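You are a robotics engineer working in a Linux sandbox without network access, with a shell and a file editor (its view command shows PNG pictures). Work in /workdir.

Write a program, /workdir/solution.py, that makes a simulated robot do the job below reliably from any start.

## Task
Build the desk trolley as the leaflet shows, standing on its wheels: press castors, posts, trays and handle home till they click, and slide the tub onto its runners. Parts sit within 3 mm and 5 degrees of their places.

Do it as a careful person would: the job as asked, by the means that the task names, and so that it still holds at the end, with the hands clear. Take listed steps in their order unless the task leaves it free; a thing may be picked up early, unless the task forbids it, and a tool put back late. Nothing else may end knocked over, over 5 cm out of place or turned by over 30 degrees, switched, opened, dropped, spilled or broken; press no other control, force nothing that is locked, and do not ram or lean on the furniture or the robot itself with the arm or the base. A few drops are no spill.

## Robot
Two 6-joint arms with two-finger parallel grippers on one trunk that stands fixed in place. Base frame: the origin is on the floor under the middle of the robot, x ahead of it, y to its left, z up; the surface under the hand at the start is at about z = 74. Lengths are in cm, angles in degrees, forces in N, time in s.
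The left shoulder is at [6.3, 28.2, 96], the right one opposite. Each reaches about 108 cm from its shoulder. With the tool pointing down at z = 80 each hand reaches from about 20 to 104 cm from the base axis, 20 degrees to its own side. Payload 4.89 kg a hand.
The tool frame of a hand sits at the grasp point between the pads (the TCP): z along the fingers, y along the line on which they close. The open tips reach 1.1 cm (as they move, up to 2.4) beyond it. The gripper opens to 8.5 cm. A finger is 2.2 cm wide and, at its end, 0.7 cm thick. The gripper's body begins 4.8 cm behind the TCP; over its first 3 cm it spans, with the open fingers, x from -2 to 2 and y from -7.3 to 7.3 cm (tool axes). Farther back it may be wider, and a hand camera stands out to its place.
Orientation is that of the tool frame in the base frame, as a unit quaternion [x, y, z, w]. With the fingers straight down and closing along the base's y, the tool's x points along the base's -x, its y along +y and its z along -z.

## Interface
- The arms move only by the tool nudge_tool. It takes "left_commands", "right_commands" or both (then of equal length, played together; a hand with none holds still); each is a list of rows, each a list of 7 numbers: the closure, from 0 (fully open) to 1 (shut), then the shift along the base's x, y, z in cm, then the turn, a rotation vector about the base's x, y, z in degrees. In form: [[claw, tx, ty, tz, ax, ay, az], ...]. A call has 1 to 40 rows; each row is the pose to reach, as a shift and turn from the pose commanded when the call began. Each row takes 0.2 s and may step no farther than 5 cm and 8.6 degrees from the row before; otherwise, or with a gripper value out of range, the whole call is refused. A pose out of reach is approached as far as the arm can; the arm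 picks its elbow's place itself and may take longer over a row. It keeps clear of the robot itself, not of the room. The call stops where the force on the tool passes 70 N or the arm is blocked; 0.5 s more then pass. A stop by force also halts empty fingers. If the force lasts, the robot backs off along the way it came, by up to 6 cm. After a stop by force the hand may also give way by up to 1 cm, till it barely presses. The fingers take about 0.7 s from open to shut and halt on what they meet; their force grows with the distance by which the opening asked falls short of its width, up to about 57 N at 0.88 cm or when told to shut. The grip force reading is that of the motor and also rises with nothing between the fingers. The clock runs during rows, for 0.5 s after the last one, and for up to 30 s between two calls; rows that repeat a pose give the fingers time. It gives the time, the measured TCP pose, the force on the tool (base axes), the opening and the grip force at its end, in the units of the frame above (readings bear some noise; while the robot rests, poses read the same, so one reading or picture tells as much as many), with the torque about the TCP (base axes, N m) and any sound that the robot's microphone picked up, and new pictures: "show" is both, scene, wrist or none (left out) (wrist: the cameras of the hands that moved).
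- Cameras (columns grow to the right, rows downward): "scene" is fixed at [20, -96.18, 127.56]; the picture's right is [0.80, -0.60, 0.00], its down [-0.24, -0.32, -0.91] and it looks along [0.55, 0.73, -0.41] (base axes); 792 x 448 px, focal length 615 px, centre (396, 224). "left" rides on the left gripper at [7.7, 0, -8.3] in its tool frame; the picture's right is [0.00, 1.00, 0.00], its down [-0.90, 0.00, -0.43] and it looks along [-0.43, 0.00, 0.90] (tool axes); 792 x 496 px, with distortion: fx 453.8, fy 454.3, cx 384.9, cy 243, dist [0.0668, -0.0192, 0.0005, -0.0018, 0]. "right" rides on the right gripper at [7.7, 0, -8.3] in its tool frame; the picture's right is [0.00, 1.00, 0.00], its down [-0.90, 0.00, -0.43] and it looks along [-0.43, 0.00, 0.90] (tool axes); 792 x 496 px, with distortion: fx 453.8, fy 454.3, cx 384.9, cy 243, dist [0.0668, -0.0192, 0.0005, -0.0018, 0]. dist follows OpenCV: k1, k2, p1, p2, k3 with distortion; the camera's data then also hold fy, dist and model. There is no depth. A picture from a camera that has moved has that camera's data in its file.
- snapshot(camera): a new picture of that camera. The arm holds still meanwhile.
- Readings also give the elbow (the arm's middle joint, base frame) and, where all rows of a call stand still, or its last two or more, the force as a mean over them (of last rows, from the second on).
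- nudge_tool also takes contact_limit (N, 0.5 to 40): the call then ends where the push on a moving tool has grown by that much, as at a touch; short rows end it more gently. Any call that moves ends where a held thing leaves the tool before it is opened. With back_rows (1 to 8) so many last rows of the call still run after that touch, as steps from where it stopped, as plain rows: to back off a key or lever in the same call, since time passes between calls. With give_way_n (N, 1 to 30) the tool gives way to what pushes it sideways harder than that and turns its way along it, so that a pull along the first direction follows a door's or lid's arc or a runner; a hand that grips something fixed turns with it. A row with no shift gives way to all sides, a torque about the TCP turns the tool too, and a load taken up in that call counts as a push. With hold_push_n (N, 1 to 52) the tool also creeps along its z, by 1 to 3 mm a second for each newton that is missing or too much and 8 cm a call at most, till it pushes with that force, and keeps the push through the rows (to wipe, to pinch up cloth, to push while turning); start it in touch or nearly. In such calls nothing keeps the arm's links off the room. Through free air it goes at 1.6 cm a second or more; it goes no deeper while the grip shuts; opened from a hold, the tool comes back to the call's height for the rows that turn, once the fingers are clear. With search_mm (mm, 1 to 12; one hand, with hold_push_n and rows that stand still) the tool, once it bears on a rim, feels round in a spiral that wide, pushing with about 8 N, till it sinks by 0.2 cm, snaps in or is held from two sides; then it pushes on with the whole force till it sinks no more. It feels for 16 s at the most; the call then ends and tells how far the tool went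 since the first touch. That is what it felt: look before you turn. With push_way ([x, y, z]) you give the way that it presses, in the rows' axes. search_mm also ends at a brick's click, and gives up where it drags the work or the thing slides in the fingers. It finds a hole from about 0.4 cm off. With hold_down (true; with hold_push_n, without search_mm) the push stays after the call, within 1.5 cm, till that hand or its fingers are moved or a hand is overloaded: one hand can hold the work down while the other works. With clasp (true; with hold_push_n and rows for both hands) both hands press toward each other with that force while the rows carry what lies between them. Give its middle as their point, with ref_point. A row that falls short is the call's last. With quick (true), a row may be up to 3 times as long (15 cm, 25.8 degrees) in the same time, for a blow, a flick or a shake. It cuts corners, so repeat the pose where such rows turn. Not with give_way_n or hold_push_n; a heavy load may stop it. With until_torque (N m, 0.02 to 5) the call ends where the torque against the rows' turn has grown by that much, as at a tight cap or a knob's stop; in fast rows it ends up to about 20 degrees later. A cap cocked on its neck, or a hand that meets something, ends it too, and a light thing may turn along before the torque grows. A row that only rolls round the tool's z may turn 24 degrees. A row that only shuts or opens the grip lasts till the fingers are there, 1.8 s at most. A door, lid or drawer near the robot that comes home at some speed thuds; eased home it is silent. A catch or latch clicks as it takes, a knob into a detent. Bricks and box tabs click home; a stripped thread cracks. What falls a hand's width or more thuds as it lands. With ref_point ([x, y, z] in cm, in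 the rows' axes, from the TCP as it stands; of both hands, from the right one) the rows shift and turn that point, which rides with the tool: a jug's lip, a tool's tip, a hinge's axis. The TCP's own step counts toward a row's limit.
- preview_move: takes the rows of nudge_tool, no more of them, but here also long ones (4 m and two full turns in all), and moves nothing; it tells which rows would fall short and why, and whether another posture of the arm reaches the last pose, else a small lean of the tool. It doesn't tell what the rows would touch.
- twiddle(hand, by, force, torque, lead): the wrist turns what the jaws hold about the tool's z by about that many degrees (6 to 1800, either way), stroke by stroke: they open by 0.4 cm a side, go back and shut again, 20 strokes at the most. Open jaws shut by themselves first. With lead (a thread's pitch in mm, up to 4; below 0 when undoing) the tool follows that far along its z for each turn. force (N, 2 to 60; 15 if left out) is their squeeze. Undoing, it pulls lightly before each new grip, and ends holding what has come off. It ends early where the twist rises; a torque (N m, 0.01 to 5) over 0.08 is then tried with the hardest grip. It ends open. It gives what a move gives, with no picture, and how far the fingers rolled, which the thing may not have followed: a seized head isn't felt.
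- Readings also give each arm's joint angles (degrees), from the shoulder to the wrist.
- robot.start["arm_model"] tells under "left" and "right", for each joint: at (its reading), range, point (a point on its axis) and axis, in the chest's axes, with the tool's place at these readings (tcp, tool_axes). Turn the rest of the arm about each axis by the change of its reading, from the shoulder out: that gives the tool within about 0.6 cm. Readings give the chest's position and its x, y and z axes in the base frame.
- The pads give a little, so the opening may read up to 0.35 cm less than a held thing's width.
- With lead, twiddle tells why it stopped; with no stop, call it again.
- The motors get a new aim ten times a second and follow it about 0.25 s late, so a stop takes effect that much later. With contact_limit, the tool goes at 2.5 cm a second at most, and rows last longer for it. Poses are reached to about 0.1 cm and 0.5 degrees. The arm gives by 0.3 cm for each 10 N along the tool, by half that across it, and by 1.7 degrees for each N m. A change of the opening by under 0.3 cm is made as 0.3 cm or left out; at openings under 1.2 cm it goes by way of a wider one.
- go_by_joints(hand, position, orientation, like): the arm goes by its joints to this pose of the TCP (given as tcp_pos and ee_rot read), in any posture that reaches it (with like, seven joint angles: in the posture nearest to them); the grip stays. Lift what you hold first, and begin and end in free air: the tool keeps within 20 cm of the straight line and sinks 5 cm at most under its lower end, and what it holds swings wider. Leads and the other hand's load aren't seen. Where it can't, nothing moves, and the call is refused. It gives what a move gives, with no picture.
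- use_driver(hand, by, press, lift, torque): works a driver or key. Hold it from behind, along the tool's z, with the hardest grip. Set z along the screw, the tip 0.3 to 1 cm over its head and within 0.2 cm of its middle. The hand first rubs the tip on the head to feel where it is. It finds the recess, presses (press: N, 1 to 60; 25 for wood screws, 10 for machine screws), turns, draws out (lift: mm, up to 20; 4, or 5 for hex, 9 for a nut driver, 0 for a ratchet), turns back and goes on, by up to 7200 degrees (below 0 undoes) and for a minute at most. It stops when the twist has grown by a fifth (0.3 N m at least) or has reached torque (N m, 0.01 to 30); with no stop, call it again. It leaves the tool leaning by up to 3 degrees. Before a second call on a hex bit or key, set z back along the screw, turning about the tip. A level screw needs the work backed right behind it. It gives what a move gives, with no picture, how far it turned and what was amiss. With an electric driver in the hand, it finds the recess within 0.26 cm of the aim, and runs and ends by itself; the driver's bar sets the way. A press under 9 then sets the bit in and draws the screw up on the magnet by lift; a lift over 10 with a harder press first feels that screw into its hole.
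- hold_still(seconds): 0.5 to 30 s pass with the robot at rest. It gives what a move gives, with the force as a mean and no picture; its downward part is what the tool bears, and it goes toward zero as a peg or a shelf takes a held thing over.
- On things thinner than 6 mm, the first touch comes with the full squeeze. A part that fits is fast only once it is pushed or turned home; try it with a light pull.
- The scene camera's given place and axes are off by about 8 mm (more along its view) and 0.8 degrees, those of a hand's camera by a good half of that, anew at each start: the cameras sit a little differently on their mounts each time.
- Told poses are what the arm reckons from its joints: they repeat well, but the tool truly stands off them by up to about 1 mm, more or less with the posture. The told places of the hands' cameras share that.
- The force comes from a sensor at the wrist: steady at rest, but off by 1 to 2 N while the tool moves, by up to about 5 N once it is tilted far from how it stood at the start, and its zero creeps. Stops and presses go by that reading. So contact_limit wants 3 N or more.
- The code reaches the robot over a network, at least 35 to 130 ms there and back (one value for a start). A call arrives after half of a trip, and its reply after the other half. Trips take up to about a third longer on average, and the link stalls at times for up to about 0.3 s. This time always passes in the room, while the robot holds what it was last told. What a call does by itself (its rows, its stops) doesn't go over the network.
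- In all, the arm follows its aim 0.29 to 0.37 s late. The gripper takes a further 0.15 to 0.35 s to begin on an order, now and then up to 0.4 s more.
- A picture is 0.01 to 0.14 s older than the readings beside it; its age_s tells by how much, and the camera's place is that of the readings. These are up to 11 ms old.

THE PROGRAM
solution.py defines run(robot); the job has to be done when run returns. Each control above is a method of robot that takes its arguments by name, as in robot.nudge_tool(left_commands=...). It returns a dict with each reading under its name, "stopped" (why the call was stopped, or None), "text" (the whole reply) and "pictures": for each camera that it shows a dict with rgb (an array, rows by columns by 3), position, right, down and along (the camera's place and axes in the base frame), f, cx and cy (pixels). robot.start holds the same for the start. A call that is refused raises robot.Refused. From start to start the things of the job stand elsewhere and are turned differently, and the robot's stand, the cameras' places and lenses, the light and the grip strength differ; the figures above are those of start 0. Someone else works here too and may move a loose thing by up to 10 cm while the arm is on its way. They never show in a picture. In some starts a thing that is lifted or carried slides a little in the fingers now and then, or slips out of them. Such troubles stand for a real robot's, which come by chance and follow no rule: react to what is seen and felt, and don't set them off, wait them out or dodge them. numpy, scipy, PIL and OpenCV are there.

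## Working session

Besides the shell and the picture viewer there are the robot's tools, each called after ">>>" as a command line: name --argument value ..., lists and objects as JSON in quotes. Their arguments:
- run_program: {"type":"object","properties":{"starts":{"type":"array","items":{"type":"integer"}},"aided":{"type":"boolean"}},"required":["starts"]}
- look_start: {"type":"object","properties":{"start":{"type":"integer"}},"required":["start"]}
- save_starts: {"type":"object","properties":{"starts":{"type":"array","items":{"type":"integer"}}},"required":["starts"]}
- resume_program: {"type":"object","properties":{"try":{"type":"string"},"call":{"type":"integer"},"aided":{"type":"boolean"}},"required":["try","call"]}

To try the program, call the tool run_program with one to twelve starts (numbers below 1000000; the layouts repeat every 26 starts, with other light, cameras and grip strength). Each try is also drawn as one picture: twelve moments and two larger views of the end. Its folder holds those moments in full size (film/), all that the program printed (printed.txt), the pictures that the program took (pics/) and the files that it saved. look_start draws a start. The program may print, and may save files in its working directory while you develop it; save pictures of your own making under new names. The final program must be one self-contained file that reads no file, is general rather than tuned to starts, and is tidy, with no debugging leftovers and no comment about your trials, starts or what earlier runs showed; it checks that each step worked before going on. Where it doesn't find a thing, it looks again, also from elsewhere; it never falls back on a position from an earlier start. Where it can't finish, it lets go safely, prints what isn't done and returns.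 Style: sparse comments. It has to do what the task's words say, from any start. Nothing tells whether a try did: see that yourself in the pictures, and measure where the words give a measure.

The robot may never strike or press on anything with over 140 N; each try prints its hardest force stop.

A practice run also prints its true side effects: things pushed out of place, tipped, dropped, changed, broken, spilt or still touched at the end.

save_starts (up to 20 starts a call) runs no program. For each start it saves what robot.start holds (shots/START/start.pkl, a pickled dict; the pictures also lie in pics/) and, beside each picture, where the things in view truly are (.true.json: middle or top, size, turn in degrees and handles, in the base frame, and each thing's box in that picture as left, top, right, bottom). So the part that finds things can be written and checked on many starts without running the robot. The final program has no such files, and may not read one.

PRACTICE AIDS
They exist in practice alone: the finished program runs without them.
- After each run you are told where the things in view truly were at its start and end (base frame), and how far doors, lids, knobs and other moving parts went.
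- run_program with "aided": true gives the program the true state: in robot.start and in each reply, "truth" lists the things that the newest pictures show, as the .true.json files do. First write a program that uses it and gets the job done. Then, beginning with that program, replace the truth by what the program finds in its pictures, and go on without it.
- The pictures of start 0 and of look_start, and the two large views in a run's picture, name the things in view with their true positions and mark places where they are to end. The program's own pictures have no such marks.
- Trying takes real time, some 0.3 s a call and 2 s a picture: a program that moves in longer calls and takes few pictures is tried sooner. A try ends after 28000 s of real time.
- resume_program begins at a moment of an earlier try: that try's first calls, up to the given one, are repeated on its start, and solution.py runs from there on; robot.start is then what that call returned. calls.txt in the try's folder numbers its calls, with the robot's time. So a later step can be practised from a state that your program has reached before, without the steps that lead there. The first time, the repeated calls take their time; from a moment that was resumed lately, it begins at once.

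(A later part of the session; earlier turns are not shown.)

```bash
cd /workdir; cat src/g_find.py
```

```text
# ---------------------------------------------------------------- finding things

CELL = 0.4
TRUSTED = 0.4
PLAN = np.moveaxis(np.mgrid[44:128:CELL, -88:66:CELL], 0, -1)


def cells(P):
    return np.clip(np.rint((P[..., :2] - PLAN[0, 0]) / CELL), 0, np.array(PLAN.shape[:2]) - 1).astype(np.int32)


def share(views, P, colours, ignore=(), known=()):
    """For each point: in how many views it has one of the colours, and in how many it can be judged."""
    points = P.reshape(-1, 3).astype(np.float32)
    hits, seen = np.zeros((2, len(points)), np.float32)
    among = lambda kinds: np.isin(np.arange(HIDDEN + 1), kinds)
    for view in views:
        uv = view.project(points)
        inside = np.nonzero(view.within(uv))[0]
        u, v = np.rint(uv[inside]).astype(int).T
        label = view.shown()[v, u]
        for thing in known:
            outline = view.project(thing.corners(0.2))
            lo, hi = outline.min(0), outline.max(0)
            k = np.nonzero(among(thing.colours)[label] & (u > lo[0]) & (u < hi[0]) & (v > lo[1]) & (v < hi[1]))[0]
            if len(k):
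                eye, Q = apply(inv(thing.T), view.eye), apply(inv(thing.T), points[inside[k]])
                depth = np.where(among(colours)[label[k]], 3, 1)[:, None]
                label[k[thing.crate.hides(eye, eye + depth * (Q - eye), 0.2)]] = HIDDEN
        hits[inside] += among(colours)[label]
        seen[inside] += ~among((HIDDEN, *ignore))[label]
    return hits.reshape(P.shape[:-1]), seen.reshape(P.shape[:-1])


def level(height):
    return np.dstack([PLAN, np.full(PLAN.shape[:2], TABLE + height)])


def solidity(views, P, colours, ignore=(), known=()):
    hits, seen = share(views, P, colours, ignore, known)
    return (hits / (seen + 0.4)) ** 2


def open_table(table, leaflet):
    """The cells of the plan where a loose part can be."""
    x, y = np.moveaxis(PLAN, 2, 0)
    free = (x > table.edge - 0.4) & (y > table.sides[0] + 1) & (y < table.sides[1] - 1) & (x < min(table.edge + 55, 114))
    depth, side, _ = np.moveaxis(apply(inv(leaflet.T), level(1)), 2, 0)
    return free & ((depth < -0.5) | (np.abs(side) > leaflet.bounds[1][1]))


def disc(radius):
    n = int(radius / CELL)
    kernel = (np.hypot(*np.mgrid[-n:n + 1, -n:n + 1]) * CELL <= radius).astype(np.float32)
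    return kernel / kernel.sum()


def peaks(values, least, spacing, most):
    values, found = values.copy(), []
    while len(found) < most and values.max() > least:
        found.append(PLAN[np.unravel_index(values.argmax(), values.shape)])
        values[np.linalg.norm(PLAN - found[-1], axis=2) < spacing] = 0
    return found


def beyond(size, yaw):
    """For the cells round a turned rectangle: how far outside it they lie."""
    n = int((np.hypot(*size) / 2 + 2.5) / CELL)
    grid = np.moveaxis(np.mgrid[-n:n + 1, -n:n + 1], 0, -1) * CELL
    return (np.abs(grid @ turn(Z, yaw)[:2, :2]) - np.array(size) / 2).max(2)


def find_rectangles(views, size, height, colours, most, known=(), ignore=(BLACK,)):
    """Poses on the table at which a rectangle of that colour stands out from what is around it."""
    hits, seen = share(views, level(height), colours, ignore, known)
    grey = share(views, level(height), (GREY,), known=known)[0]
    inside, around = (2 * hits - seen) / (seen + 0.1), (seen - 2 * (hits + grey)) / (seen + 0.1)
    yaws, scores = np.arange(0, 180, 5), []
    for yaw in yaws:
        out = beyond(size, yaw)
        kernels = [k.astype(np.float32) / k.sum() for k in ((out < 0) & (out > -3.5), (out > 0.3) & (out < 2))]
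        scores.append(cv2.filter2D(inside, -1, kernels[0]) + cv2.filter2D(around, -1, kernels[1]))
    best, way = np.max(scores, 0), np.argmax(scores, 0)
    return [flat(*xy, TABLE, yaws[way[tuple(cells(xy))]]) for xy in peaks(best, 0.75, min(size), most)]


@functools.lru_cache(4096)
def depth_along(shape, up):
    return shape.bounds(across(up).T)[0][2]


def lowest(shape, R):
    return depth_along(shape, tuple(R[2].round(3)))


def resting(shape, T, height=0.0):
    return pose(T[:3, :3], (*T[:2, 3], TABLE + height - lowest(shape, T[:3, :3])))


def best_views(views, thing, most, others=()):
    """The views that show most of the thing, and largest."""
    P = apply(thing.T, thing.core)
    worth = [view.sees(P, others).mean() ** 2 / np.linalg.norm(view.eye - thing.middle) for view in views]
    return [views[k] for k in np.argsort(worth)[::-1][:most] if worth[k] > 0.1 * max(worth)]


def best_fit(views, thing, poses, spread, others=(), most=3):
    """Fits the thing from each of the poses, and gives the fit that agrees best with the views."""
    thing = Thing(thing.name, thing.shape, poses[0], thing.colours)
    views = best_views(views, thing, most, others)
    pivot = (thing.bounds[0] + thing.bounds[1]) / 2
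    fits = [Fit(thing.shape, T, spread, thing.colours, pivot=pivot) for T in poses]
    return max((adjust(views, [fit], COARSE, others=others) for fit in fits if views), key=lambda fit: fit.score,
               default=fits[0])


def bodies(things, but=None):
    """What may hide a thing from a camera."""
    return [thing.body for thing in things if thing is not but and thing.name not in ("table", "leaflet")]


def presence(views, thing, others=()):
    """The share of the thing that has its colour in the views."""
    P = apply(thing.T, thing.core)
    hits = seen = 0
    for view in views:
        u, v = np.rint(view.project(P[view.sees(P, others)])).astype(int).T
        label = view.label[v, u]
        hits, seen = hits + np.maximum(np.isin(label, thing.colours), 0.7 * (label == GREY)).sum(), seen + len(u)
    return hits / (seen + 0.5)


def confirm(views, thing, spread, others=(), plan=COARSE):
    """Fits the thing from where it is thought to be; tells whether it is there."""
    views, before = best_views(views, thing, 4, others), thing.T
    if views:
        fit = refit(views, thing.fit(spread, pivot=np.mean(thing.bounds, 0)), others, plan)
        thing.T = fit.T
        if fit.score > TRUSTED and presence(views, thing, others) > 0.65:
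            return True
    thing.T = before
    return False


def search(views, thing, points, xy, radius, rotations, heights, most, known):
    """Resting poses near xy that put the thing's points where the views have its colour."""
    size, middle = 0.3, points.mean(0)
    half = radius + np.linalg.norm(points - middle, axis=1).max() + 2 * size
    corner = np.array([xy[0] - half, xy[1] - half, TABLE])
    turned = (points - middle) @ rotations.transpose(0, 2, 1)
    lift = np.array([-lowest(thing.shape, R) + R[2] @ middle for R in rotations])
    turned[:, :, 2] += lift[:, None]
    count = np.ceil(np.array([2 * half, 2 * half, turned[:, :, 2].max() + max(heights)]) / size).astype(int) + 2
    voxels = corner + size * np.moveaxis(np.indices(count), 0, -1)
    views = sorted(views, key=lambda view: -view.sees(voxels[::9, ::9, 4].reshape(-1, 3)).mean())[:7]
    solid = gaussian_filter(solidity(views, voxels, thing.colours, (), known), 0.8).ravel()
    steps = np.arange(-int(radius / size), int(radius / size) + 1, 2)
    shifts = np.array(list(itertools.product(steps, steps, np.rint(np.array(heights) / size).astype(int))))
    strides = np.array([count[1] * count[2], count[2], 1])
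    found = []
    for R, up, cells in zip(rotations, lift, np.rint((turned + (half, half, 0)) / size).astype(int) @ strides):
        scores = solid[cells + (shifts @ strides)[:, None]].sum(1)
        found.append((scores.max(), pose(R, (*xy, TABLE + up) + size * shifts[scores.argmax()] - R @ middle)))
    chosen = []
    for _, T in sorted(found, key=lambda pair: -pair[0])[:150]:
        if len(chosen) < most and all(apart(T, other)[1] > 28 for other in chosen):
            chosen.append(T)
    return chosen


LYING = [0.6, 0.6, 0.02, 0.05, 0.05, 4]
UPRIGHT = [0.4, 0.4, 0.02, 0.05, 0.05, 0.01]
LOOSE = [0.6, 0.6, 0.4, 8, 8, 8]
UPSIDE_DOWN = pose(turn(X, 180))


def find_table(views):
    """The table top as far as it is blue, and the leaflet that stands on it."""
    hits, seen = share(views, level(0), (BLUE,), (BLACK,))
    blue = cv2.morphologyEx((hits > 0.6 * seen).astype(np.uint8), cv2.MORPH_OPEN, np.ones((5, 5), np.uint8)) > 0
    if blue.sum() * CELL ** 2 < 1000:
        raise Trouble("the table is not in view")
    edge = np.median(PLAN[blue.argmax(0), 0, 0][blue.any(0)]) - CELL / 2
    right, left = np.percentile(PLAN[blue][:, 1], (0.3, 99.7))
    table = Thing("table", Shape().box((edge, right - 60, TABLE - 8), (edge + 90, left + 60, TABLE), 0), np.eye(4), ())
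    table.edge, table.sides = edge, (right, left)
    covered = (hits <= 0.15 * seen).astype(np.float32)
    inside = (PLAN[..., 0] > edge + 20) & (PLAN[..., 1] > right + 20) & (PLAN[..., 1] < left - 20)
    feet = [(PLAN[-1, 0, 0], 0.0, 0.0)]
    for yaw in range(-24, 25, 2):
        kernel = (beyond((12, 40), yaw) < 0).astype(np.float32)
        full = cv2.filter2D(covered, -1, kernel / kernel.sum(), borderType=cv2.BORDER_REPLICATE)
        spots = PLAN[inside & (full > 0.985)]
        if len(spots):
            feet.append((*spots[spots[:, 0] < spots[:, 0].min() + 0.5].mean(0), yaw))
    x, y, yaw = min(feet)
    T = flat(x, y, TABLE, yaw) @ pose(turn(Y, 28), -6 * X)
    return [table, Thing("leaflet", Shape().box((0, -23, -1), (14, 23, 33), 0), T, (GREY, CREAM, BLACK))]


def tray_poses(tray, T):
    ends = [T, T @ flat(0, 0, 0, 180)][:1 + (tray.name == "top")]
    return [resting(tray.shape, T @ side) for T in ends for side in (UPSIDE_DOWN, np.eye(4))[:1 + (tray.name != "base")]]


def find_trays(views, trays, known=(), spread=LYING, most_views=3):
    """Gives each tray the outline that it fits best."""
    spots = find_rectangles(views, (20.9, 13.9), 2.2, (CREAM,), len(trays) + 1, known)
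    others = bodies(known)
    fits = [[best_fit(views, tray, tray_poses(tray, T), spread, others, most_views) for T in spots] for tray in trays]
    for choice in sorted(itertools.permutations(range(len(spots)), len(trays)),
                         key=lambda choice: -sum(row[k].score for row, k in zip(fits, choice)))[:1]:
        return [row[k] for row, k in zip(fits, choice)]
    return []


def find_tub(views, tub, known):
    fits = [best_fit(views, tub, [resting(tub.shape, T @ flat(0, 0, 0, yaw) @ side) for yaw in (0, 90)
                                  for side in (np.eye(4), UPSIDE_DOWN)], LYING, bodies(known))
            for T in find_rectangles(views, (12.6, 12.6), 3.5, (CREAM,), 2, known)]
    return max(fits, key=lambda fit: fit.score, default=None)


BLOCKS = ((20.0, 10.4, 1.8), (11.5, 11.1, 1.6), (15.5, 5.0, 1.8))


def find_block(views, size, known):
    """One of the wooden holders that the small parts came in, as a list."""
    x, y, z = size
    for T in find_rectangles(views, (x, y), z, (WOOD,), 1, known, (BLACK, CREAM)):
        block = Thing("holder", Shape().box((-x / 2, -y / 2, 0), (x / 2, y / 2, z)), T, (WOOD,))
        block.T = best_fit(views, block, [T, T @ flat(0, 0, 0, 90)][:1 + (x < 1.3 * y)], LYING, bodies(known), 5).T
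        block.size = size
        return [block]
    return []


def find_racked_posts(views, rack, known):
    holes = [apply(rack.T, (x, y, BLOCKS[0][2])) for x in (-7.5, -2.5, 2.5, 7.5) for y in (-2.7, 2.7)]
    posts = [Thing("post", post_shape(), pose(None, hole)) for hole in holes]
    posts = [post for post in posts if presence(views, post, bodies(known)) > 0.6]
    return [post for post in posts if confirm(views, post, UPRIGHT, bodies(known + posts, post))]


def spun(axes, step):
    return np.array([turn(Z, yaw) @ R for yaw in range(0, 360, step) for R in axes])


HALF_HANDLE = np.array([(0, 5.7, -0.7), (0, 5.7, 0.2), *LEG, (2.37, 2.8, 4.71), (2.37, 0.9, 4.71)])
SEARCHES = {
    "handle": (np.vstack([HALF_HANDLE, HALF_HANDLE @ MIRROR]),
               spun([turn(X, roll) @ turn(Y, tilt) for tilt in range(-135, 91, 15) for roll in (-14, 0, 14)], 10)),
    "post": (np.arange(-0.7, 8.3, 0.8)[:, None] * Z, spun([turn(Y, tilt) for tilt in (0, 70, 90, 110)], 10))}


def fit_loose(views, thing, xy, known):
    """The pose of a small part that lies near xy, on the table or on something low."""
    points, rotations = SEARCHES[thing.name]
    poses = search(views, thing, points, xy, 3.6, rotations, (0, 0.9, 1.7, 2.6), 5, known)
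    return best_fit(views, thing, poses, LOOSE, bodies(known), 4)


def cream_spots(views, known, free):
    solid = free * np.maximum.reduce([solidity(views, level(z), (CREAM,), (), known) for z in (0.9, 2.2, 3.6, 6.3)])
    return peaks(cv2.filter2D((solid > 0.4) * solid, -1, disc(6)), 0.015, 8, 3)


def find_slender(views, thing, known, free):
    """The handle, or a post that lies about."""
    fits = []
    for xy in cream_spots(views, known, free):
        fits.append(fit_loose(views, thing, xy, known))
        if fits[-1].score > 0.55:
            break
    return max(fits, key=lambda fit: fit.score, default=None)


DARK, LIGHT, STEEL = range(3)
AGREEMENT = np.array([[-0.5, -1.0, -0.7, -1.0, 1.0, -0.3, 0.0],
                      [0.3, -0.7, 0.5, 0.0, -1.0, 1.0, 0.0],
                      [0.7, -0.6, 0.4, 0.0, -1.0, 1.0, 0.0]], np.float32)


def castor_skin():
    """Points on a castor, with their normals (none on the stem), colours and weights."""
    rows = [(z * Z, 0 * Z, STEEL, 2.0) for z in (-0.9, -0.6, -0.3, 0.15)] + [(z * Z, 0 * Z, DARK, 2.0) for z in (0.6, 0.9)]
    for side, k in itertools.product((Y, -Y), range(12)):
        out = turn(Y, 30 * k) @ X
        rows += [(AXLE + 1.33 * side + 1.19 * out, side, LIGHT, 1.5), (AXLE + side + 1.45 * out, out, DARK, 1.0)]
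    return [np.array(column) for column in zip(*rows)]


SKIN = castor_skin()
CASTOR_RESTS = spun([turn(Y, tilt) for tilt in (52.3, 0, -85)] + [turn(X, tilt) for tilt in (-90, -66, 66, 90)], 10)


def castor_at(R, centre):
    return pose(R, centre - R @ AXLE)


def castor_likeness(views, rotations, centres, others):
    """For each rotation at each wheel centre: how well a castor's dark and light parts agree with the views."""
    points, normals, kinds, weights = SKIN
    out, N = (k @ rotations.transpose(0, 2, 1) for k in (points - AXLE, normals))
    middle = centres.mean(0, keepdims=True)
    total, count = np.zeros((len(rotations), len(centres))), np.full(len(centres), 0.5)
    for view in views:
        toward = unit(view.eye - middle[0])
        clear = (out @ toward > 0) | (np.linalg.norm(np.cross(out, toward), axis=2) > 1.8)
        facing = (weights * np.where(normals.any(1), np.clip(1.3 * N @ toward - 0.2, 0, 1), clear)).astype(np.float32)
        seen = np.nonzero(view.sees(centres + 1.5 * toward, others))[0]
        worth = np.pad(AGREEMENT[:, view.shown()], ((0, 0), (200, 200), (200, 200)))
        pixels = lambda uv: np.rint(uv).astype(int) @ (1, worth.shape[2])
        offsets = pixels((view.project(middle + out.reshape(-1, 3)) - view.project(middle)).clip(-199, 199))
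        at = pixels(view.project(centres[seen]).clip(0, view.size - 1) + 200)
        for k, (offset, weight) in enumerate(zip(offsets.reshape(facing.shape) + kinds * worth[0].size, facing)):
            total[k, seen] += weight[weight > 0] @ worth.ravel()[offset[weight > 0, None] + at]
        count[seen] += 1
    heights = np.array([R[2] @ AXLE - lowest(castor_shape(), R) for R in rotations])
    return total / count / 25 - 3 * np.maximum(TABLE + heights[:, None] - 0.2 - centres[:, 2], 0)


def sharing_wheel(T):
    """The ways in which a castor can rest with its wheel just so."""
    found = [T]
    for R in CASTOR_RESTS:
        along = R[:, 1] @ T[:3, 1]
        if abs(along) > 0.985:
            rival = castor_at(align(R[:, 1], np.sign(along) * T[:3, 1]) @ R, apply(T, AXLE))
            if all(apart(rival, other)[1] > 7 for other in found):
                found.append(rival)
    return np.array(found)


def fit_castor(views, xy, free, others, taken):
    """The castor that lies or stands near xy, clear of those taken."""
    castor = Thing("castor", castor_shape(), castor_at(np.eye(3), np.array([*xy, TABLE + 2.5])), (BLACK, GREY))
    views = best_views(views, castor, 5, others)
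    steps = np.arange(-1.75, 1.8, 0.25)
    centres = np.array(list(itertools.product(steps, steps, np.arange(1.35, 4.4, 0.3)))) + (*xy, TABLE)
    hits = sum(share(views, centres + 0.7 * way, castor.colours)[0] for way in (X, Y, Z, -X, -Y, -Z))
    hits *= free[tuple(cells(centres).T)]
    for other in taken:
        hits[other.distance(centres) < 0.9] = 0
    if not hits.any():
        return None
    centres = centres[np.argsort(-hits)[:min(800, (hits >= 0.7 * hits.max()).sum())]]
    scores, chosen = castor_likeness(views, CASTOR_RESTS, centres, others), []
    for k in np.argsort(-scores.max(1))[:80]:
        T = castor_at(CASTOR_RESTS[k], centres[scores[k].argmax()])
        if len(chosen) < 5 and all(apart(T, other)[1] > 25 for other in chosen):
            chosen.append(T)
    fit = castor.fit([0.4, 0.4, 0.2, 6, 6, 8], pivot=AXLE)
    tried = lambda T, plan: adjust(views, [fit.at(T)], plan, others=others)
    likeness = lambda T: castor_likeness(views, T[None, :3, :3], apply(T, [AXLE]), others).item()
    merit = lambda fit: fit.evidence + 40 * likeness(fit.T) - 12 * (fit.T[2, 0] > 0.9)
    best = max((tried(T, plan) for T in chosen for plan in (COARSE[2:], CLOSE)), key=merit)
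    rivals = sharing_wheel(best.T)
    scores = castor_likeness(views, rivals[:, :3, :3], apply(best.T, [AXLE]), others)[:, 0]
    best = max([best] + [tried(T, FINE) for T in rivals[np.argsort(-scores)[:8]]], key=merit)
    twin = best.T @ swung(np.eye(4), turn(AXLE + 0.3 * Z, 180), AXLE)
    return max((refit(views, fit.at(T), others, COARSE[2:]) for T in (best.T, twin)), key=merit)


def dark_spots(views, known, free, most):
    solid = [solidity(views, level(z), (BLACK,), (GREY,), known) for z in (1.6, 3.3, 4.3)]
    return peaks(free * np.maximum.reduce([cv2.filter2D(k, -1, disc(1.3)) for k in solid]), 0.2, 2.2, most)


def find_castors(views, known, free, most):
    taken = [thing for thing in known if thing.name in ("castor", "wheel")]
    found, doubtful = [], []
    clear = lambda xy, gap: all(math.dist(xy[:2], other.middle[:2]) > gap for other in found)
    for xy in dark_spots(views, known, free, most + 4):
        if len(found) < most and clear(xy, 1.8):
            fit = fit_castor(views, xy, free, bodies(known + found), taken + found)
            if fit and fit.score > TRUSTED:
                (found if fit.score > 0.6 else doubtful).append(Thing("castor", castor_shape(), fit.T, fit.colours))
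    for castor in doubtful:
        if len(found) < most and clear(castor.middle, 2.4):
            found.append(castor)
    return found
```

```bash
cd /workdir; cat src/h_look.py
```

```text
# ---------------------------------------------------------------- taking stock

KIT = {"castor": 4, "post": 8, "shelf": 1, "top": 1, "handle": 1, "tub": 1}
SHAPES = {"castor": castor_shape(), "post": post_shape(), "shelf": tray_shape("shelf"), "top": tray_shape("top"),
          "handle": handle_shape(), "tub": tub_shape()}
SWIVEL = Shape().rod(0 * Z, (WHEELS_HIGH - STUB - 0.1) * Z, 2.4, 0, (0, 0))
STANDING = [0.5, 0.5, 0.08, 0.1, 0.1, 2]


def new_part(name, T=None):
    return Thing(name, SHAPES[name], T, (BLACK, GREY) if name == "castor" else (CREAM,))


class Looker(Mover):
    """Keeps track of the loose parts, and of the trolley, whose axes are those of its base."""

    def __init__(self, robot):
        super().__init__(robot)
        self.trolley = Thing("base", tray_shape("base"))
        self.wanted = dict(KIT)
        self.table = self.leaflet = None
        self.holders, self.wheel_seats = [], []

    def parts(self, *names):
        return [thing for thing in self.things if thing.name in (names or KIT)]

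    @property
    def upright(self):
        return self.trolley.T[2, 2] > 0

    def levelled(self, T):
        """The trolley's pose as it must be on the table: on its wheels, or on its rim."""
        level = flat(*T[:2, 3], TABLE + WHEELS_HIGH, heading(T[:3, 0]))
        return level if T[2, 2] > 0 else shifted(level, (RIM - WHEELS_HIGH) * Z) @ UPSIDE_DOWN

    def sweep(self, scatter=0.0):
        """Pictures of the whole table from above."""
        views = []
        for arm, ys in ((self.right, (-8, -32, -56)), (self.left, (-6, 14, 34))):
            self.park(self.other(arm))
            self.spread(arm, OPEN)
            for x, y, pitch in [(70, y, 4) for y in ys] + [(97, y, 24) for y in ys[::-1]]:
                point = (x, y, TABLE) + scatter * self.random.uniform(-1, 1, 3)
                poses = [self.drawn_in(arm, sighting(point, distance, 0.5 * arm.bearing(point), pitch))
                         for distance in (44, 49, 54)]
                free = self.clearance(arm, poses) > 1.5
                if free.any():
                    self.travel(arm, poses[int(free.argmax())])
                    views.append(self.look(arm))
        return views

    def circle(self, arm, point):
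        """Pictures of one spot from many sides, with the hand rolled both ways."""
        views = []
        for distance, yaw, pitch, roll in ((30, 0, 15, 0), (29, 0, 20, 85), (27, 40, 42, 0), (23, 0, 40, 0),
                                           (27, -40, 42, 0), (29, 0, 20, -85), (25, 0, 0, 0)):
            poses = [sighting(point, distance + back, arm.bearing(point) + yaw, pitch + more, roll)
                     for back in (0, 4, 8) for more in (0, 8, 16, 24)]
            free = self.clearance(arm, poses) > 1.5
            if free.any():
                self.travel(arm, poses[int(free.argmax())])
                views.append(self.look(arm))
        return views

    def calibrate(self):
        """Finds how the hand cameras sit on their mounts, from pictures of the trays."""
        room = Thing("room", Shape().box((45, -95, 60), (130, 70, 86), 0).box((90, -50, 60), (130, 35, 90), 0)
                     .box((96, -50, 60), (130, 35, 102), 0), np.eye(4))
        self.things = [room]
        trays = [self.trolley, new_part("shelf"), new_part("top")]
        for scatter in (0, 4, 4):
            wide = self.sweep(scatter)
            found = find_trays(wide, trays, (), [0.6, 0.6, 0.8, 0.05, 0.05, 4], 1)
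            if found:
                break
        else:
            raise Trouble("the three trays are not in view")
        for tray, fit in zip(trays, found):
            tray.T = resting(tray.shape, fit.T)
        room.reshape(Shape().box((45, -95, 60), (130, 70, 85), 0))
        self.things = [room, find_table(wide)[1]]
        close = []
        for arm in (self.left, self.right):
            self.park(self.other(arm))
            close += self.circle(arm, self.trolley.middle)
        self.align_cameras(trays, wide, close)
        self.table, self.leaflet = find_table(wide)
        self.things = [self.table, self.leaflet, self.trolley]
        self.take_stock(wide + close)

    def align_cameras(self, trays, wide, close):
        mounts = [Mount(arm.camera) for arm in self.arms]
        fits = [tray.fit([1, 1, 0.02, 0.05, 0.05, 3]) for tray in trays]
        for fit, tray in zip(fits, trays):
            fit.views = wide + close if tray is self.trolley else best_views(wide, tray, 4)
        adjust(wide + close, fits, ((30, True), (22, True)) + COARSE + FINE[2:], mounts)
        for fit, tray in zip(fits, trays):
            tray.T = fit.T
        if fits[0].score < TRUSTED:
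            raise Trouble("the cameras don't agree on the base")

    def find_trolley(self, views):
        trolley = self.trolley
        trolley.T = self.levelled(trolley.T)
        others = bodies(self.things, trolley)
        if confirm(views, trolley, STANDING, others):
            return
        tiers = 2 - self.wanted["shelf"] - self.wanted["top"]
        sides = [np.eye(4)] * (not self.wanted["castor"]) + [UPSIDE_DOWN] * (self.wanted["post"] == KIT["post"])
        fits = []
        for side in sides:
            height = self.levelled(side)[2, 3] - TABLE + (2.2 + TIER * tiers) * (side[2, 2] > 0)
            for T in find_rectangles(views, (20.9, 13.9), height, (CREAM,), 3, self.parts("shelf", "top", "tub")):
                poses = [self.levelled(T @ flat(0, 0, 0, yaw) @ side) for yaw in (0, 180)]
                poses.sort(key=lambda T: apart(T, trolley.T)[1])
                fits.append(best_fit(views, trolley, poses[:1 + (tiers == 2)], LYING, others))
        fits = [fit for fit in fits if fit.score > TRUSTED]
        if not fits:
            raise Trouble("the trolley is not in view")
        trolley.T = max(fits, key=lambda fit: fit.score - apart(fit.T, trolley.T)[0] / 100).T

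    def take_stock(self, views):
        """Checks the things that are known against the views, and seeks the parts that are missing."""
        for thing in self.holders + self.parts():
            if thing.name == "castor" or not confirm(views, thing, LYING, bodies(self.things, thing)):
                self.things.remove(thing)
        self.holders = [thing for thing in self.holders if thing in self.things]
        self.find_trolley(views)
        missing = lambda name: self.wanted[name] - len(self.parts(name))
        known = lambda: self.things[1:]
        trays = [new_part(name) for name in ("shelf", "top") if missing(name)]
        for tray, fit in zip(trays, find_trays(views, trays, known()) if trays else ()):
            self.note(tray.name, fit)
        if missing("tub"):
            self.note("tub", find_tub(views, new_part("tub"), known()))
        for size in BLOCKS:
            if all(holder.size != size for holder in self.holders):
                found = find_block(views, size, known())
                self.holders += found
                self.things += found
                if found and size == BLOCKS[0]:
                    self.things += find_racked_posts(views, found[0], known())[:max(missing("post"), 0)]
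        free = open_table(self.table, self.leaflet)
        for name in ("handle", "post"):
            while missing(name) > 0 and self.note(name, find_slender(views, new_part(name), known(), free)):
                pass
            if missing(name) > 0:
                self.seek(name, cream_spots(views, known(), free))
        if missing("castor") > 0:
            self.things += find_castors(views, known() + self.wheels(), free, missing("castor"))
        if missing("castor") > 0:
            self.seek("castor", dark_spots(views, known() + self.wheels(), free, 3))

    def seek(self, name, spots):
        """Looks from close by at spots that have the colour of a missing part."""
        for xy in spots:
            if len(self.parts(name)) < self.wanted[name]:
                R, shape = turn(Y, 90), SHAPES[name]
                self.things.append(new_part(name, resting(shape, pose(R, (*xy, 0) - R @ shape.middle))))
                try:
                    self.inspect(self.things[-1])
                except Trouble:
                    self.things.pop()

    def wheels(self):
        return [Thing("wheel", SWIVEL, self.trolley.T @ seat, (BLACK, GREY)) for seat in self.wheel_seats]

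    def note(self, name, fit):
        if fit and fit.score > TRUSTED:
            self.things.append(new_part(name, fit.T))
            return True

    def watch(self, arm, P, but=None, eyes=(), pitches=(38, 52, 64, 75), distances=(23, 29, 36)):
        """A picture with the points in sight, taken from another side than the eyes."""
        centre = P.mean(0)
        poses = np.array([sighting(centre, distance, arm.bearing(centre) + yaw, pitch)
                          for distance in distances for pitch in pitches for yaw in range(-105, 106, 15)])
        lenses = (poses @ LENS)[:, :3, 3]
        cost = arm.strain(poses) + np.linalg.norm(lenses - centre, axis=1) / 20
        cost += np.linalg.norm(poses[:, :3, 3] - arm.T[:3, 3], axis=1) / 80
        for eye in eyes:
            cost += 1.5 * (unit(lenses - centre) @ unit(eye - centre)) ** 2
        other = self.other(arm)
        things = self.around(arm, [] if other.grasp else [other])
        screens = [(inv(thing.T), thing) for thing in things if thing is not but and thing is not self.table]
        queue = [(cost[k], False, k) for k in np.nonzero(np.isfinite(cost))[0]]
        heapq.heapify(queue)
        tries = 0
        while queue and tries < 6:
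            value, judged, k = heapq.heappop(queue)
            if not judged:
                hidden = np.zeros(len(P), bool)
                for back, thing in screens:
                    eye, Q = apply(back, lenses[k]), apply(back, P)
                    if thing.crate.hides(eye, Q).any():
                        hidden |= thing.shape.hides(eye, Q)
                heapq.heappush(queue, (value + 3 * hidden.mean(), True, k))
            elif self.clearance(arm, poses[[k]], things, care=4)[0] > 3:
                tries += 1
                if self.route(arm, poses[k], things)[0]:
                    self.travel(arm, poses[k])
                    return self.look(arm)
        raise Trouble("there is no free place to look from")

    def nearer(self, thing):
        return min(self.arms, key=lambda arm: math.dist(arm.shoulder, thing.middle))

    def inspect(self, thing):
        """Finds from close by how a small part lies."""
        if thing.name not in ("castor", *SEARCHES) or thing.name == "post" and thing.T[2, 2] > 0.99:
            return
        arm, views = self.nearer(thing), []
        for pitches in ((10, 25, 40), (45, 58), (45, 58)):
            views.append(self.watch(arm, apply(thing.T, thing.core), thing, [view.eye for view in views], pitches,
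                                    (19, 24, 31) if thing.name == "castor" else (23, 29, 36)))
        rest = [other for other in self.things[1:] if other is not thing]
        if thing.name == "castor":
            return self.inspect_castors(views, thing)
        if not confirm(views, thing, LOOSE, bodies(rest)):
            thing.T = fit_loose(views, thing, thing.middle[:2], rest).T
            if not confirm(views, thing, LOOSE, bodies(rest), FINE):
                raise Trouble(f"the {thing.name} is not where it was")

    def inspect_castors(self, views, first):
        """Finds a castor afresh, and with it those that lie close by."""
        off = lambda castor, spot=first.middle: math.dist(castor.middle, spot)
        near = sorted((castor for castor in self.parts("castor") if off(castor) < 6), key=off)
        known = [thing for thing in self.things[1:] if thing not in near] + self.wheels()
        free = open_table(self.table, self.leaflet) & (np.linalg.norm(PLAN - first.middle[:2], axis=2) < 7)
        found = find_castors(views, known, free, len(near))
        if not found:
            raise Trouble("the castor is not where it was")
        unseen = sorted(near, key=lambda old: min(off(new, old.middle) for new in found))[len(found):]
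        for old, new in zip([castor for castor in near if castor not in unseen], sorted(found, key=off)):
            old.T = new.T
        if first in unseen:
            raise Trouble("the castor is not where it was")

    def locate_trolley(self, arm):
        corners = apply(self.levelled(self.trolley.T), CORNERS)
        self.find_trolley([self.watch(arm, corners, self.trolley, pitches=(15, 28, 40), distances=(29, 34, 40))])
```

```bash
cd /workdir; cat src/i_grasp.py
```

```text
# ---------------------------------------------------------------- taking hold

class Grasp:
    """A tool pose in a part's axes. A castor held by its wheel swings, so it has other such poses later."""

    def __init__(self, T, width, opening, cost=0.0, later=None):
        self.T, self.width, self.opening, self.cost = T, width, opening, cost
        self.swings, self.later = bool(later), later or [(0.0, T)]
        self.back = 6.0

    def run_up(self, T):
        return [backed(T, share * self.back) for share in (0, 0.25, 0.5, 1)]


def jaws(point, closing, lean, depth, way=-Z):
    """The tool pose that has the point between its pads, depth beyond the TCP."""
    R = frame(way, closing) @ turn(Y, -lean)
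    return pose(R, point - depth * R[:, 2])


def fan(point, closing, leans, depths, width, opening, cost=0.0, way=-Z, fussy=1 / 60):
    """Grasps that share a closing line; the first lean and depth are the best."""
    return [Grasp(jaws(point, side * closing, lean, depth, way), width, opening,
                  cost + fussy * abs(lean - leans[0]) + 0.4 * abs(depth - depths[0]))
            for side in (1, -1) for lean in leans for depth in depths]


def castor_grasps():
    grasps = []
    for side, depth, opening in itertools.product((Y, -Y), (1.3, 1.8, 2.3), (4.2, 3.4)):
        later = [(abs(lean - 25) / 80, jaws(AXLE, side, lean, depth)) for lean in (25, 10, 40, -10, -25)]
        grasps += [Grasp(jaws(AXLE, side, lean, depth), WHEEL_WIDTH, opening, 0.6 * depth - 0.4 * opening + 0.9, later)
                   for lean in range(0, 360, 12)]
    leans = [side * lean for lean in range(35, 126, 10) for side in (1, -1)]
    grasps += fan(AXLE + 0.05 * X, X, leans, (1.2, 1.7, 2.2), 3.1, 4.6, 1.0, fussy=0)
    for z, spin in itertools.product((0, -0.5), (0, 65, 90, 115)):
        grasps += fan(z * Z, turn(Z, spin) @ Y, leans, (1.6, 1.9), 1.45, 2.4, 1.5, fussy=0)
    return grasps


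def post_grasps():
    return [grasp for spin in range(0, 180, 15) for below, cost in ((1.2, 0), (2.6, 0.5))
            for grasp in fan((POST - below) * Z, turn(Z, spin) @ Y, (30, 20, 40, 50, 58), (0, 0.8, 1.6, 2.3), 2.0, 3.6, cost)]


def wall_grasps(point, closing, cost=0.0):
    return fan(np.array(point), closing, (10, -5, 25, -20, 35, -35, 45), (1.7, 2.1, 2.5), WALL, 3.0, cost, fussy=1 / 120)


def tray_grasps():
    long = [((x, k * (WALL_Y - WALL / 2), 1.4), Y, abs(x) / 15) for k in (1, -1) for x in (-5, -2.5, 0, 2.5, 5)]
    short = [((k * (WALL_X - WALL / 2), y, 1.4), X, 1.0) for k in (1, -1) for y in (-1.5, 0, 1.5)]
    return [grasp for spot in long + short for grasp in wall_grasps(*spot)]


def bar_grasps(rolls, leans, places, depths):
    return [grasp for roll in rolls for y in places
            for grasp in fan(BAR + y * Y, turn(Y, roll) @ X, leans, depths, 1.58, 3.4, abs(y) / 8, turn(Y, roll) @ -Z, 1 / 120)]


def leg_grasps():
    """By one leg of the handle, which leaves its bar to the other hand."""
    return [grasp for side in (np.eye(3), MIRROR) for spot, width in ((LEG[0] - 0.6 * Z, 2.02), ((LEG[1] + LEG[2]) / 2, 1.6))
            for grasp in fan(spot @ side, Y, range(0, 360, 15), (1.0, 1.4, 1.7, 2.1), width, 3.4, 2 - width, fussy=0)]


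def base_grasps():
    """Over the floor and the rim of a long side, from beside it."""
    grasps = [grasp for k in (1, -1) for x in (0, 2, -2)
              for grasp in fan(np.array([x, k * (WALL_Y - 1.5), RIM / 2]), Z, (0, 6, -6, 12, -12, 24, -24), (1.2, 1.7),
                               2.55, 4.6, abs(x) / 5, -k * Y)]
    for grasp in grasps:
        grasp.back = 3.6
    return grasps


def touches(point, width, way=-Z):
    """The fingertips a little above a point, ready to press it."""
    return [Grasp(jaws(point - (0.7 + 1.1 * abs(np.sin(np.radians(lean)))) * way, turn(Z, spin) @ Y, lean, fingertip(width), way),
                  width, width, abs(lean) / 25) for spin in range(0, 360, 15) for lean in (0, 8, 16, 25)]


def nudges(way):
    """Tool poses with the open fingertips at the tub's wall, to push it that way."""
    for lean, side in itertools.product(np.radians((40, 50, 30)), (-X, X)):
        cos, sin = np.cos(lean), np.sin(lean)
        yield jaws(1.4 * Z - TUB_WALL * way - 1.1 * (cos * way + sin * Z), side * way[1], 0, fingertip(4.5), sin * way - cos * Z)


GRASPS = {"castor": castor_grasps(), "post": post_grasps(), "shelf": tray_grasps(), "top": tray_grasps(),
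          "handle": leg_grasps(), "base": base_grasps(),
          "tub": [grasp for k in (1, -1) for x in (0, 2, -2) for grasp in wall_grasps((x, k * 5.9, 2.4), Y, abs(x) / 6)]}


def slant(poses):
    """A cost for tools that don't point down."""
    return (np.degrees(np.arccos(np.clip(-poses[:, 2, 2], -1, 1))) / 60) ** 2


Plan = collections.namedtuple("Plan", "cost arm grasp hold goal")


class Handler(Looker):
    """Takes things up and puts them down."""

    def choose(self, thing, grasps, goals=None, arms=None, extra=(), skip=(), held=False):
        """The easiest free grasp with which the thing can be set into one of the goals, given as (cost, pose)."""
        known = {}

        def tightness(arm, grasp, T, placing):
            key = arm, grasp.opening, placing, (T.round(3) + 0.0).tobytes()
            if key not in known:
                things = self.around(arm, [self.other(arm), thing, *skip]) + list(extra)
                poses = grasp.run_up(T)
                room = self.clearance(arm, poses[:1], things, grasp.opening, 1.0)[0]
                if room > 0:
                    room = self.clearance(arm, poses + [shifted(T, up * Z) for up in (1.5, 4)], things, grasp.opening, 1.0).min()
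                if room > 0 and not placing:
                    room = min(room, self.clearance(arm, poses, [thing], grasp.opening, 1.0).min())
                known[key] = np.inf if room < 0.17 else 2 * max(0.6 - room, 0)
            return known[key]

        picks = thing.T @ np.array([grasp.T for grasp in grasps])
        options = []
        for arm in arms or self.arms:
            first = np.array([grasp.cost for grasp in grasps]) + (0 if held else arm.strain(picks) + slant(picks))
            options += [(cost, arm, k) for k, cost in enumerate(first) if cost < 5]
        best = Plan(np.inf, None, None, None, None)
        for cost, arm, k in sorted(options, key=lambda option: option[0]):
            if cost >= best.cost:
                break
            grasp, ends = grasps[k], [(0.0, grasps[k].T, None)]
            if goals:
                ends = [(a + b, hold, j) for a, hold in grasp.later for j, (b, _) in enumerate(goals)]
                tools = np.array([goals[j][1] @ hold for _, hold, j in ends])
                more = np.array([end[0] for end in ends]) + arm.strain(tools) + slant(tools)
                ends = [(more[n], *ends[n][1:]) for n in np.argsort(more) if cost + more[n] < best.cost]
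            if ends and not held:
                cost += tightness(arm, grasp, picks[k], False)
            for more, hold, j in ends:
                if cost + more >= best.cost:
                    break
                total = cost + more + (tightness(arm, grasp, goals[j][1] @ hold, True) if goals else 0)
                if total < best.cost:
                    best = Plan(total, arm, grasp, hold, j)
        return best if best.arm else None

    def approach(self, arm, thing, grasp, spread):
        """Brings the open fingers round the thing, after a last look at it."""
        self.spread(arm, grasp.opening)
        self.make_way(arm, [backed(thing.T @ grasp.T, by) for by in (-3, 0, 3)])
        self.travel(arm, backed(thing.T @ grasp.T, grasp.back))
        if not confirm([self.look(arm)], thing, spread, bodies(self.things, thing)):
            raise Trouble(f"the {thing.name} is not where it was")
        other = self.other(arm)
        if other.load is thing:
            other.hold = inv(other.T) @ thing.T
        T = thing.T @ grasp.T
        if self.clearance(arm, grasp.run_up(T), width=grasp.opening, care=1).min() < 0:
            raise Trouble(f"there is no room for the fingers at the {thing.name}")
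        if self.settle(arm, backed(T, min(4, grasp.back))):
            self.slide(arm, T, 0.8, 6)
        if apart(arm.T, T)[0] > 0.3:
            self.slide(arm, backed(T, grasp.back))
            raise Trouble(f"the fingers didn't get to the {thing.name}")

    def seize(self, arm, thing, grasp, spread):
        self.approach(arm, thing, grasp, spread)
        self.close(arm, thing, grasp)

    def close(self, arm, thing, grasp):
        arm.grasp = grasp
        self.spread(arm, 0)
        if abs(arm.width - grasp.width) > 0.2 + 0.06 * grasp.width:
            self.let_go(arm)
            raise Trouble(f"the fingers missed the {thing.name}")

    def take(self, arm, thing, grasp):
        spread = [0.3, 0.3, 0.1, 1, 1, 3] if thing.name == "castor" or self.other(arm).load else [0.4, 0.4, 0.08, 0.3, 0.3, 2]
        self.seize(arm, thing, grasp, spread)
        arm.load, arm.hold, arm.held_width = thing, inv(arm.T) @ thing.T, arm.width
        arm.lay = thing.T[:3, :3]

    def pick(self, arm, thing, grasp):
        self.take(arm, thing, grasp)
        self.shift(arm, 4 * Z, 1.5)

    def let_go(self, arm):
        grasp, arm.grasp, arm.load = arm.grasp, None, None
        self.spread(arm, grasp.opening)
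        ways = [backed(arm.aim, 6), shifted(arm.aim, 6 * Z), shifted(backed(arm.aim, 4), 4 * Z)]
        rooms = [self.clearance(arm, course(arm.side, arm.aim, T, 1.0), width=arm.gap).min() for T in ways]
        self.slide(arm, ways[int(np.argmax(np.array(rooms) + (0.2, 0, 0)))], 2.0)

    def set_down(self, arm, T):
        """Lowers the load to that pose, or till it touches, and lets go."""
        goal = T @ inv(arm.hold)
        self.travel(arm, shifted(goal, 3.5 * Z))
        self.slide(arm, goal, 0.35, 5)
        self.relax(arm)
        arm.load.T = T
        self.let_go(arm)

    def elbow_room(self, things):
        """For each cell of the plan: how far it is from the things and from the table's edges."""
        free = (open_table(self.table, self.leaflet) & (PLAN[..., 0] > self.table.edge + 2)).astype(np.uint8)
        free = cv2.dilate(free, np.ones((1, 11), np.uint8))
        for thing in things:
            cv2.fillConvexPoly(free, cv2.convexHull(cells(thing.corners())[:, ::-1].copy()), 0)
        return CELL * cv2.distanceTransform(free, cv2.DIST_L2, 5)

    def put_aside(self, arm, avoid=(), serves=None):
        """Lays the load on a free spot of the table, the way that it lay before."""
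        thing = arm.load
        room = self.elbow_room([other for other in self.things[2:] if other is not thing] + list(avoid))
        spots = PLAN[::4, ::4][room[::4, ::4] > 2]
        poses, costs = [], []
        for yaw in range(-165, 181, 15):
            R = turn(Z, yaw) @ arm.lay
            T = np.tile(resting(thing.shape, pose(R, -R @ np.mean(thing.bounds, 0))), (len(spots), 1, 1))
            balls = filling(thing.shape, 0.8)
            under = apply(T[0], balls[:, :3])[:, :2] + spots[:, None]
            gap = (room[tuple(np.moveaxis(cells(under), 2, 0))] - balls[:, 3]).min(1)
            T[:, :2, 3] += spots
            tools = T @ inv(arm.hold)
            cost = arm.strain(tools) + slant(tools) + np.linalg.norm(spots - thing.middle[:2], axis=1) / 40 + abs(yaw) / 300
            poses += list(T[gap > 0.8])
            costs += list((cost + np.maximum(4.5 - gap, 0) ** 2 / 5)[gap > 0.8])
        grasp = Grasp(inv(arm.hold), arm.grasp.width, arm.grasp.opening)
        tried, free = [], []
        for k in np.argsort(costs)[:np.isfinite(costs).sum()]:
            T = poses[k]
            if len(tried) < 60 and all(far > 6 or bent > 20 for far, bent in (apart(T, other) for other in tried)):
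                tried.append(T)
                if self.choose(thing, [grasp], [(0.0, shifted(T, 0.4 * Z))], [arm], held=True):
                    free.append(T)
                    if not serves or serves(T):
                        return self.set_down(arm, T)
        if not free:
            raise Trouble(f"there is no free spot for the {thing.name}")
        self.set_down(arm, free[0])

    def hand_over(self, giver, grasps, goals=None):
        """Passes the load to the other hand, in a grasp that serves one of the goals."""
        taker, thing = self.other(giver), giver.load
        giving, balls = Thing("hand", hand_shape(3.4), inv(giver.hold)), filling(hand_shape(3.4), 0.3)
        fits = lambda grasp: min((giving.distance(apply(T, balls[:, :3]), 3) - balls[:, 3]).min() for T in grasp.run_up(grasp.T))
        plans = [self.choose(thing, [grasp], goals, [taker], held=True) for grasp in grasps if grasp.cost < 0.4 and fits(grasp) > 1]
        places = np.tile(np.eye(4), (20000, 1, 1))
        places[:, :3, :3] = Rotation.random(len(places), self.random).as_matrix()
        places[:, :3, 3] = self.random.uniform((self.table.edge + 10, -45, 84), (self.table.edge + 22, 30, 112), (len(places), 3))
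        gives = places @ inv(giver.hold)
        first = giver.strain(gives) + slant(gives) + (places[:, 2, 3] - TABLE) / 20
        rest, free = self.around(giver, [taker, thing]), first < 4
        for by in (0, 6):
            free[free] = self.clearance(giver, gives[free] @ pose(None, -by * Z), rest) > 2.5
        places, gives, first = places[free], gives[free], first[free]
        options = []
        for plan in filter(None, plans):
            takes = places @ plan.grasp.T
            cost = first + plan.cost + taker.strain(takes) + slant(takes)
            options += [(cost[k], k, plan) for k in np.argsort(cost)[:150] if np.isfinite(cost[k])]
        for _, k, plan in sorted(options, key=lambda option: option[0])[:1500]:
            give, take = giver.grasp.run_up(gives[k]), plan.grasp.run_up(places[k] @ plan.grasp.T)
            if (self.clearance(taker, take, rest, 3.4).min() > 2.5
                    and self.clearance(taker, take, giver.things(give[0], 3.4), 3.4).min() > 0.8
                    and self.clearance(giver, give, taker.things(take[0], 3.4), 3.4).min() > 0.8):
                break
        else:
            raise Trouble(f"there is no room to pass the {thing.name} on")
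        self.travel(giver, gives[k])
        self.measure(giver)
        self.take(taker, thing, plan.grasp)
        taker.lay = giver.lay
        self.let_go(giver)
        return plan

    def measure(self, arm, spots=(), helps=1):
        """Finds afresh how the load sits in the hand and, with spots on it to watch, where the trolley stands."""
        helper, thing = self.other(arm), arm.load
        P = apply(thing.T, thing.core[::1 + len(thing.core) // 12])
        P = np.vstack([P, *itertools.islice(itertools.cycle(spots), len(P) // 2)])
        self.pause()
        views = [self.look(arm)]
        if helps == 1:
            views.append(self.watch(helper, P, thing, [views[0].eye]))
        for _ in range(helps if helps > 1 else 0):
            views.append(self.watch(helper, P, thing, [view.eye for view in views[1:]], (64, 75, 84)))
        swings = arm.grasp.swings
        if swings:
            thing.T = thing.T @ about_axle(arm.swing)
        pivot = AXLE if swings else apply(inv(arm.hold), 1.2 * Z)
        fit = thing.fit([0.3, 0.06, 0.3, 2.5, 8 if swings else 4, 1.5], axes=arm.T[:3, :3], pivot=pivot)
        if len(spots):
            self.trolley.T = self.levelled(self.trolley.T)
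            others = bodies([other for other in self.things if other is not thing], self.trolley)
            fits = register(views, [fit, self.trolley.fit(STANDING)], others)
        else:
            fits = [refit(views, fit, bodies(self.things, thing))]
        if min(fit.score for fit in fits) < TRUSTED:
            raise Trouble(f"the {thing.name} or the trolley is not where it was")
        for body, fit in zip((thing, self.trolley), fits):
            body.T = fit.T
        if swings:
            arm.swing = np.degrees(np.arctan2(-thing.T[2, 0], thing.T[2, 2]))
            thing.T = thing.T @ about_axle(-arm.swing)
        arm.hold = inv(arm.T) @ thing.T
```

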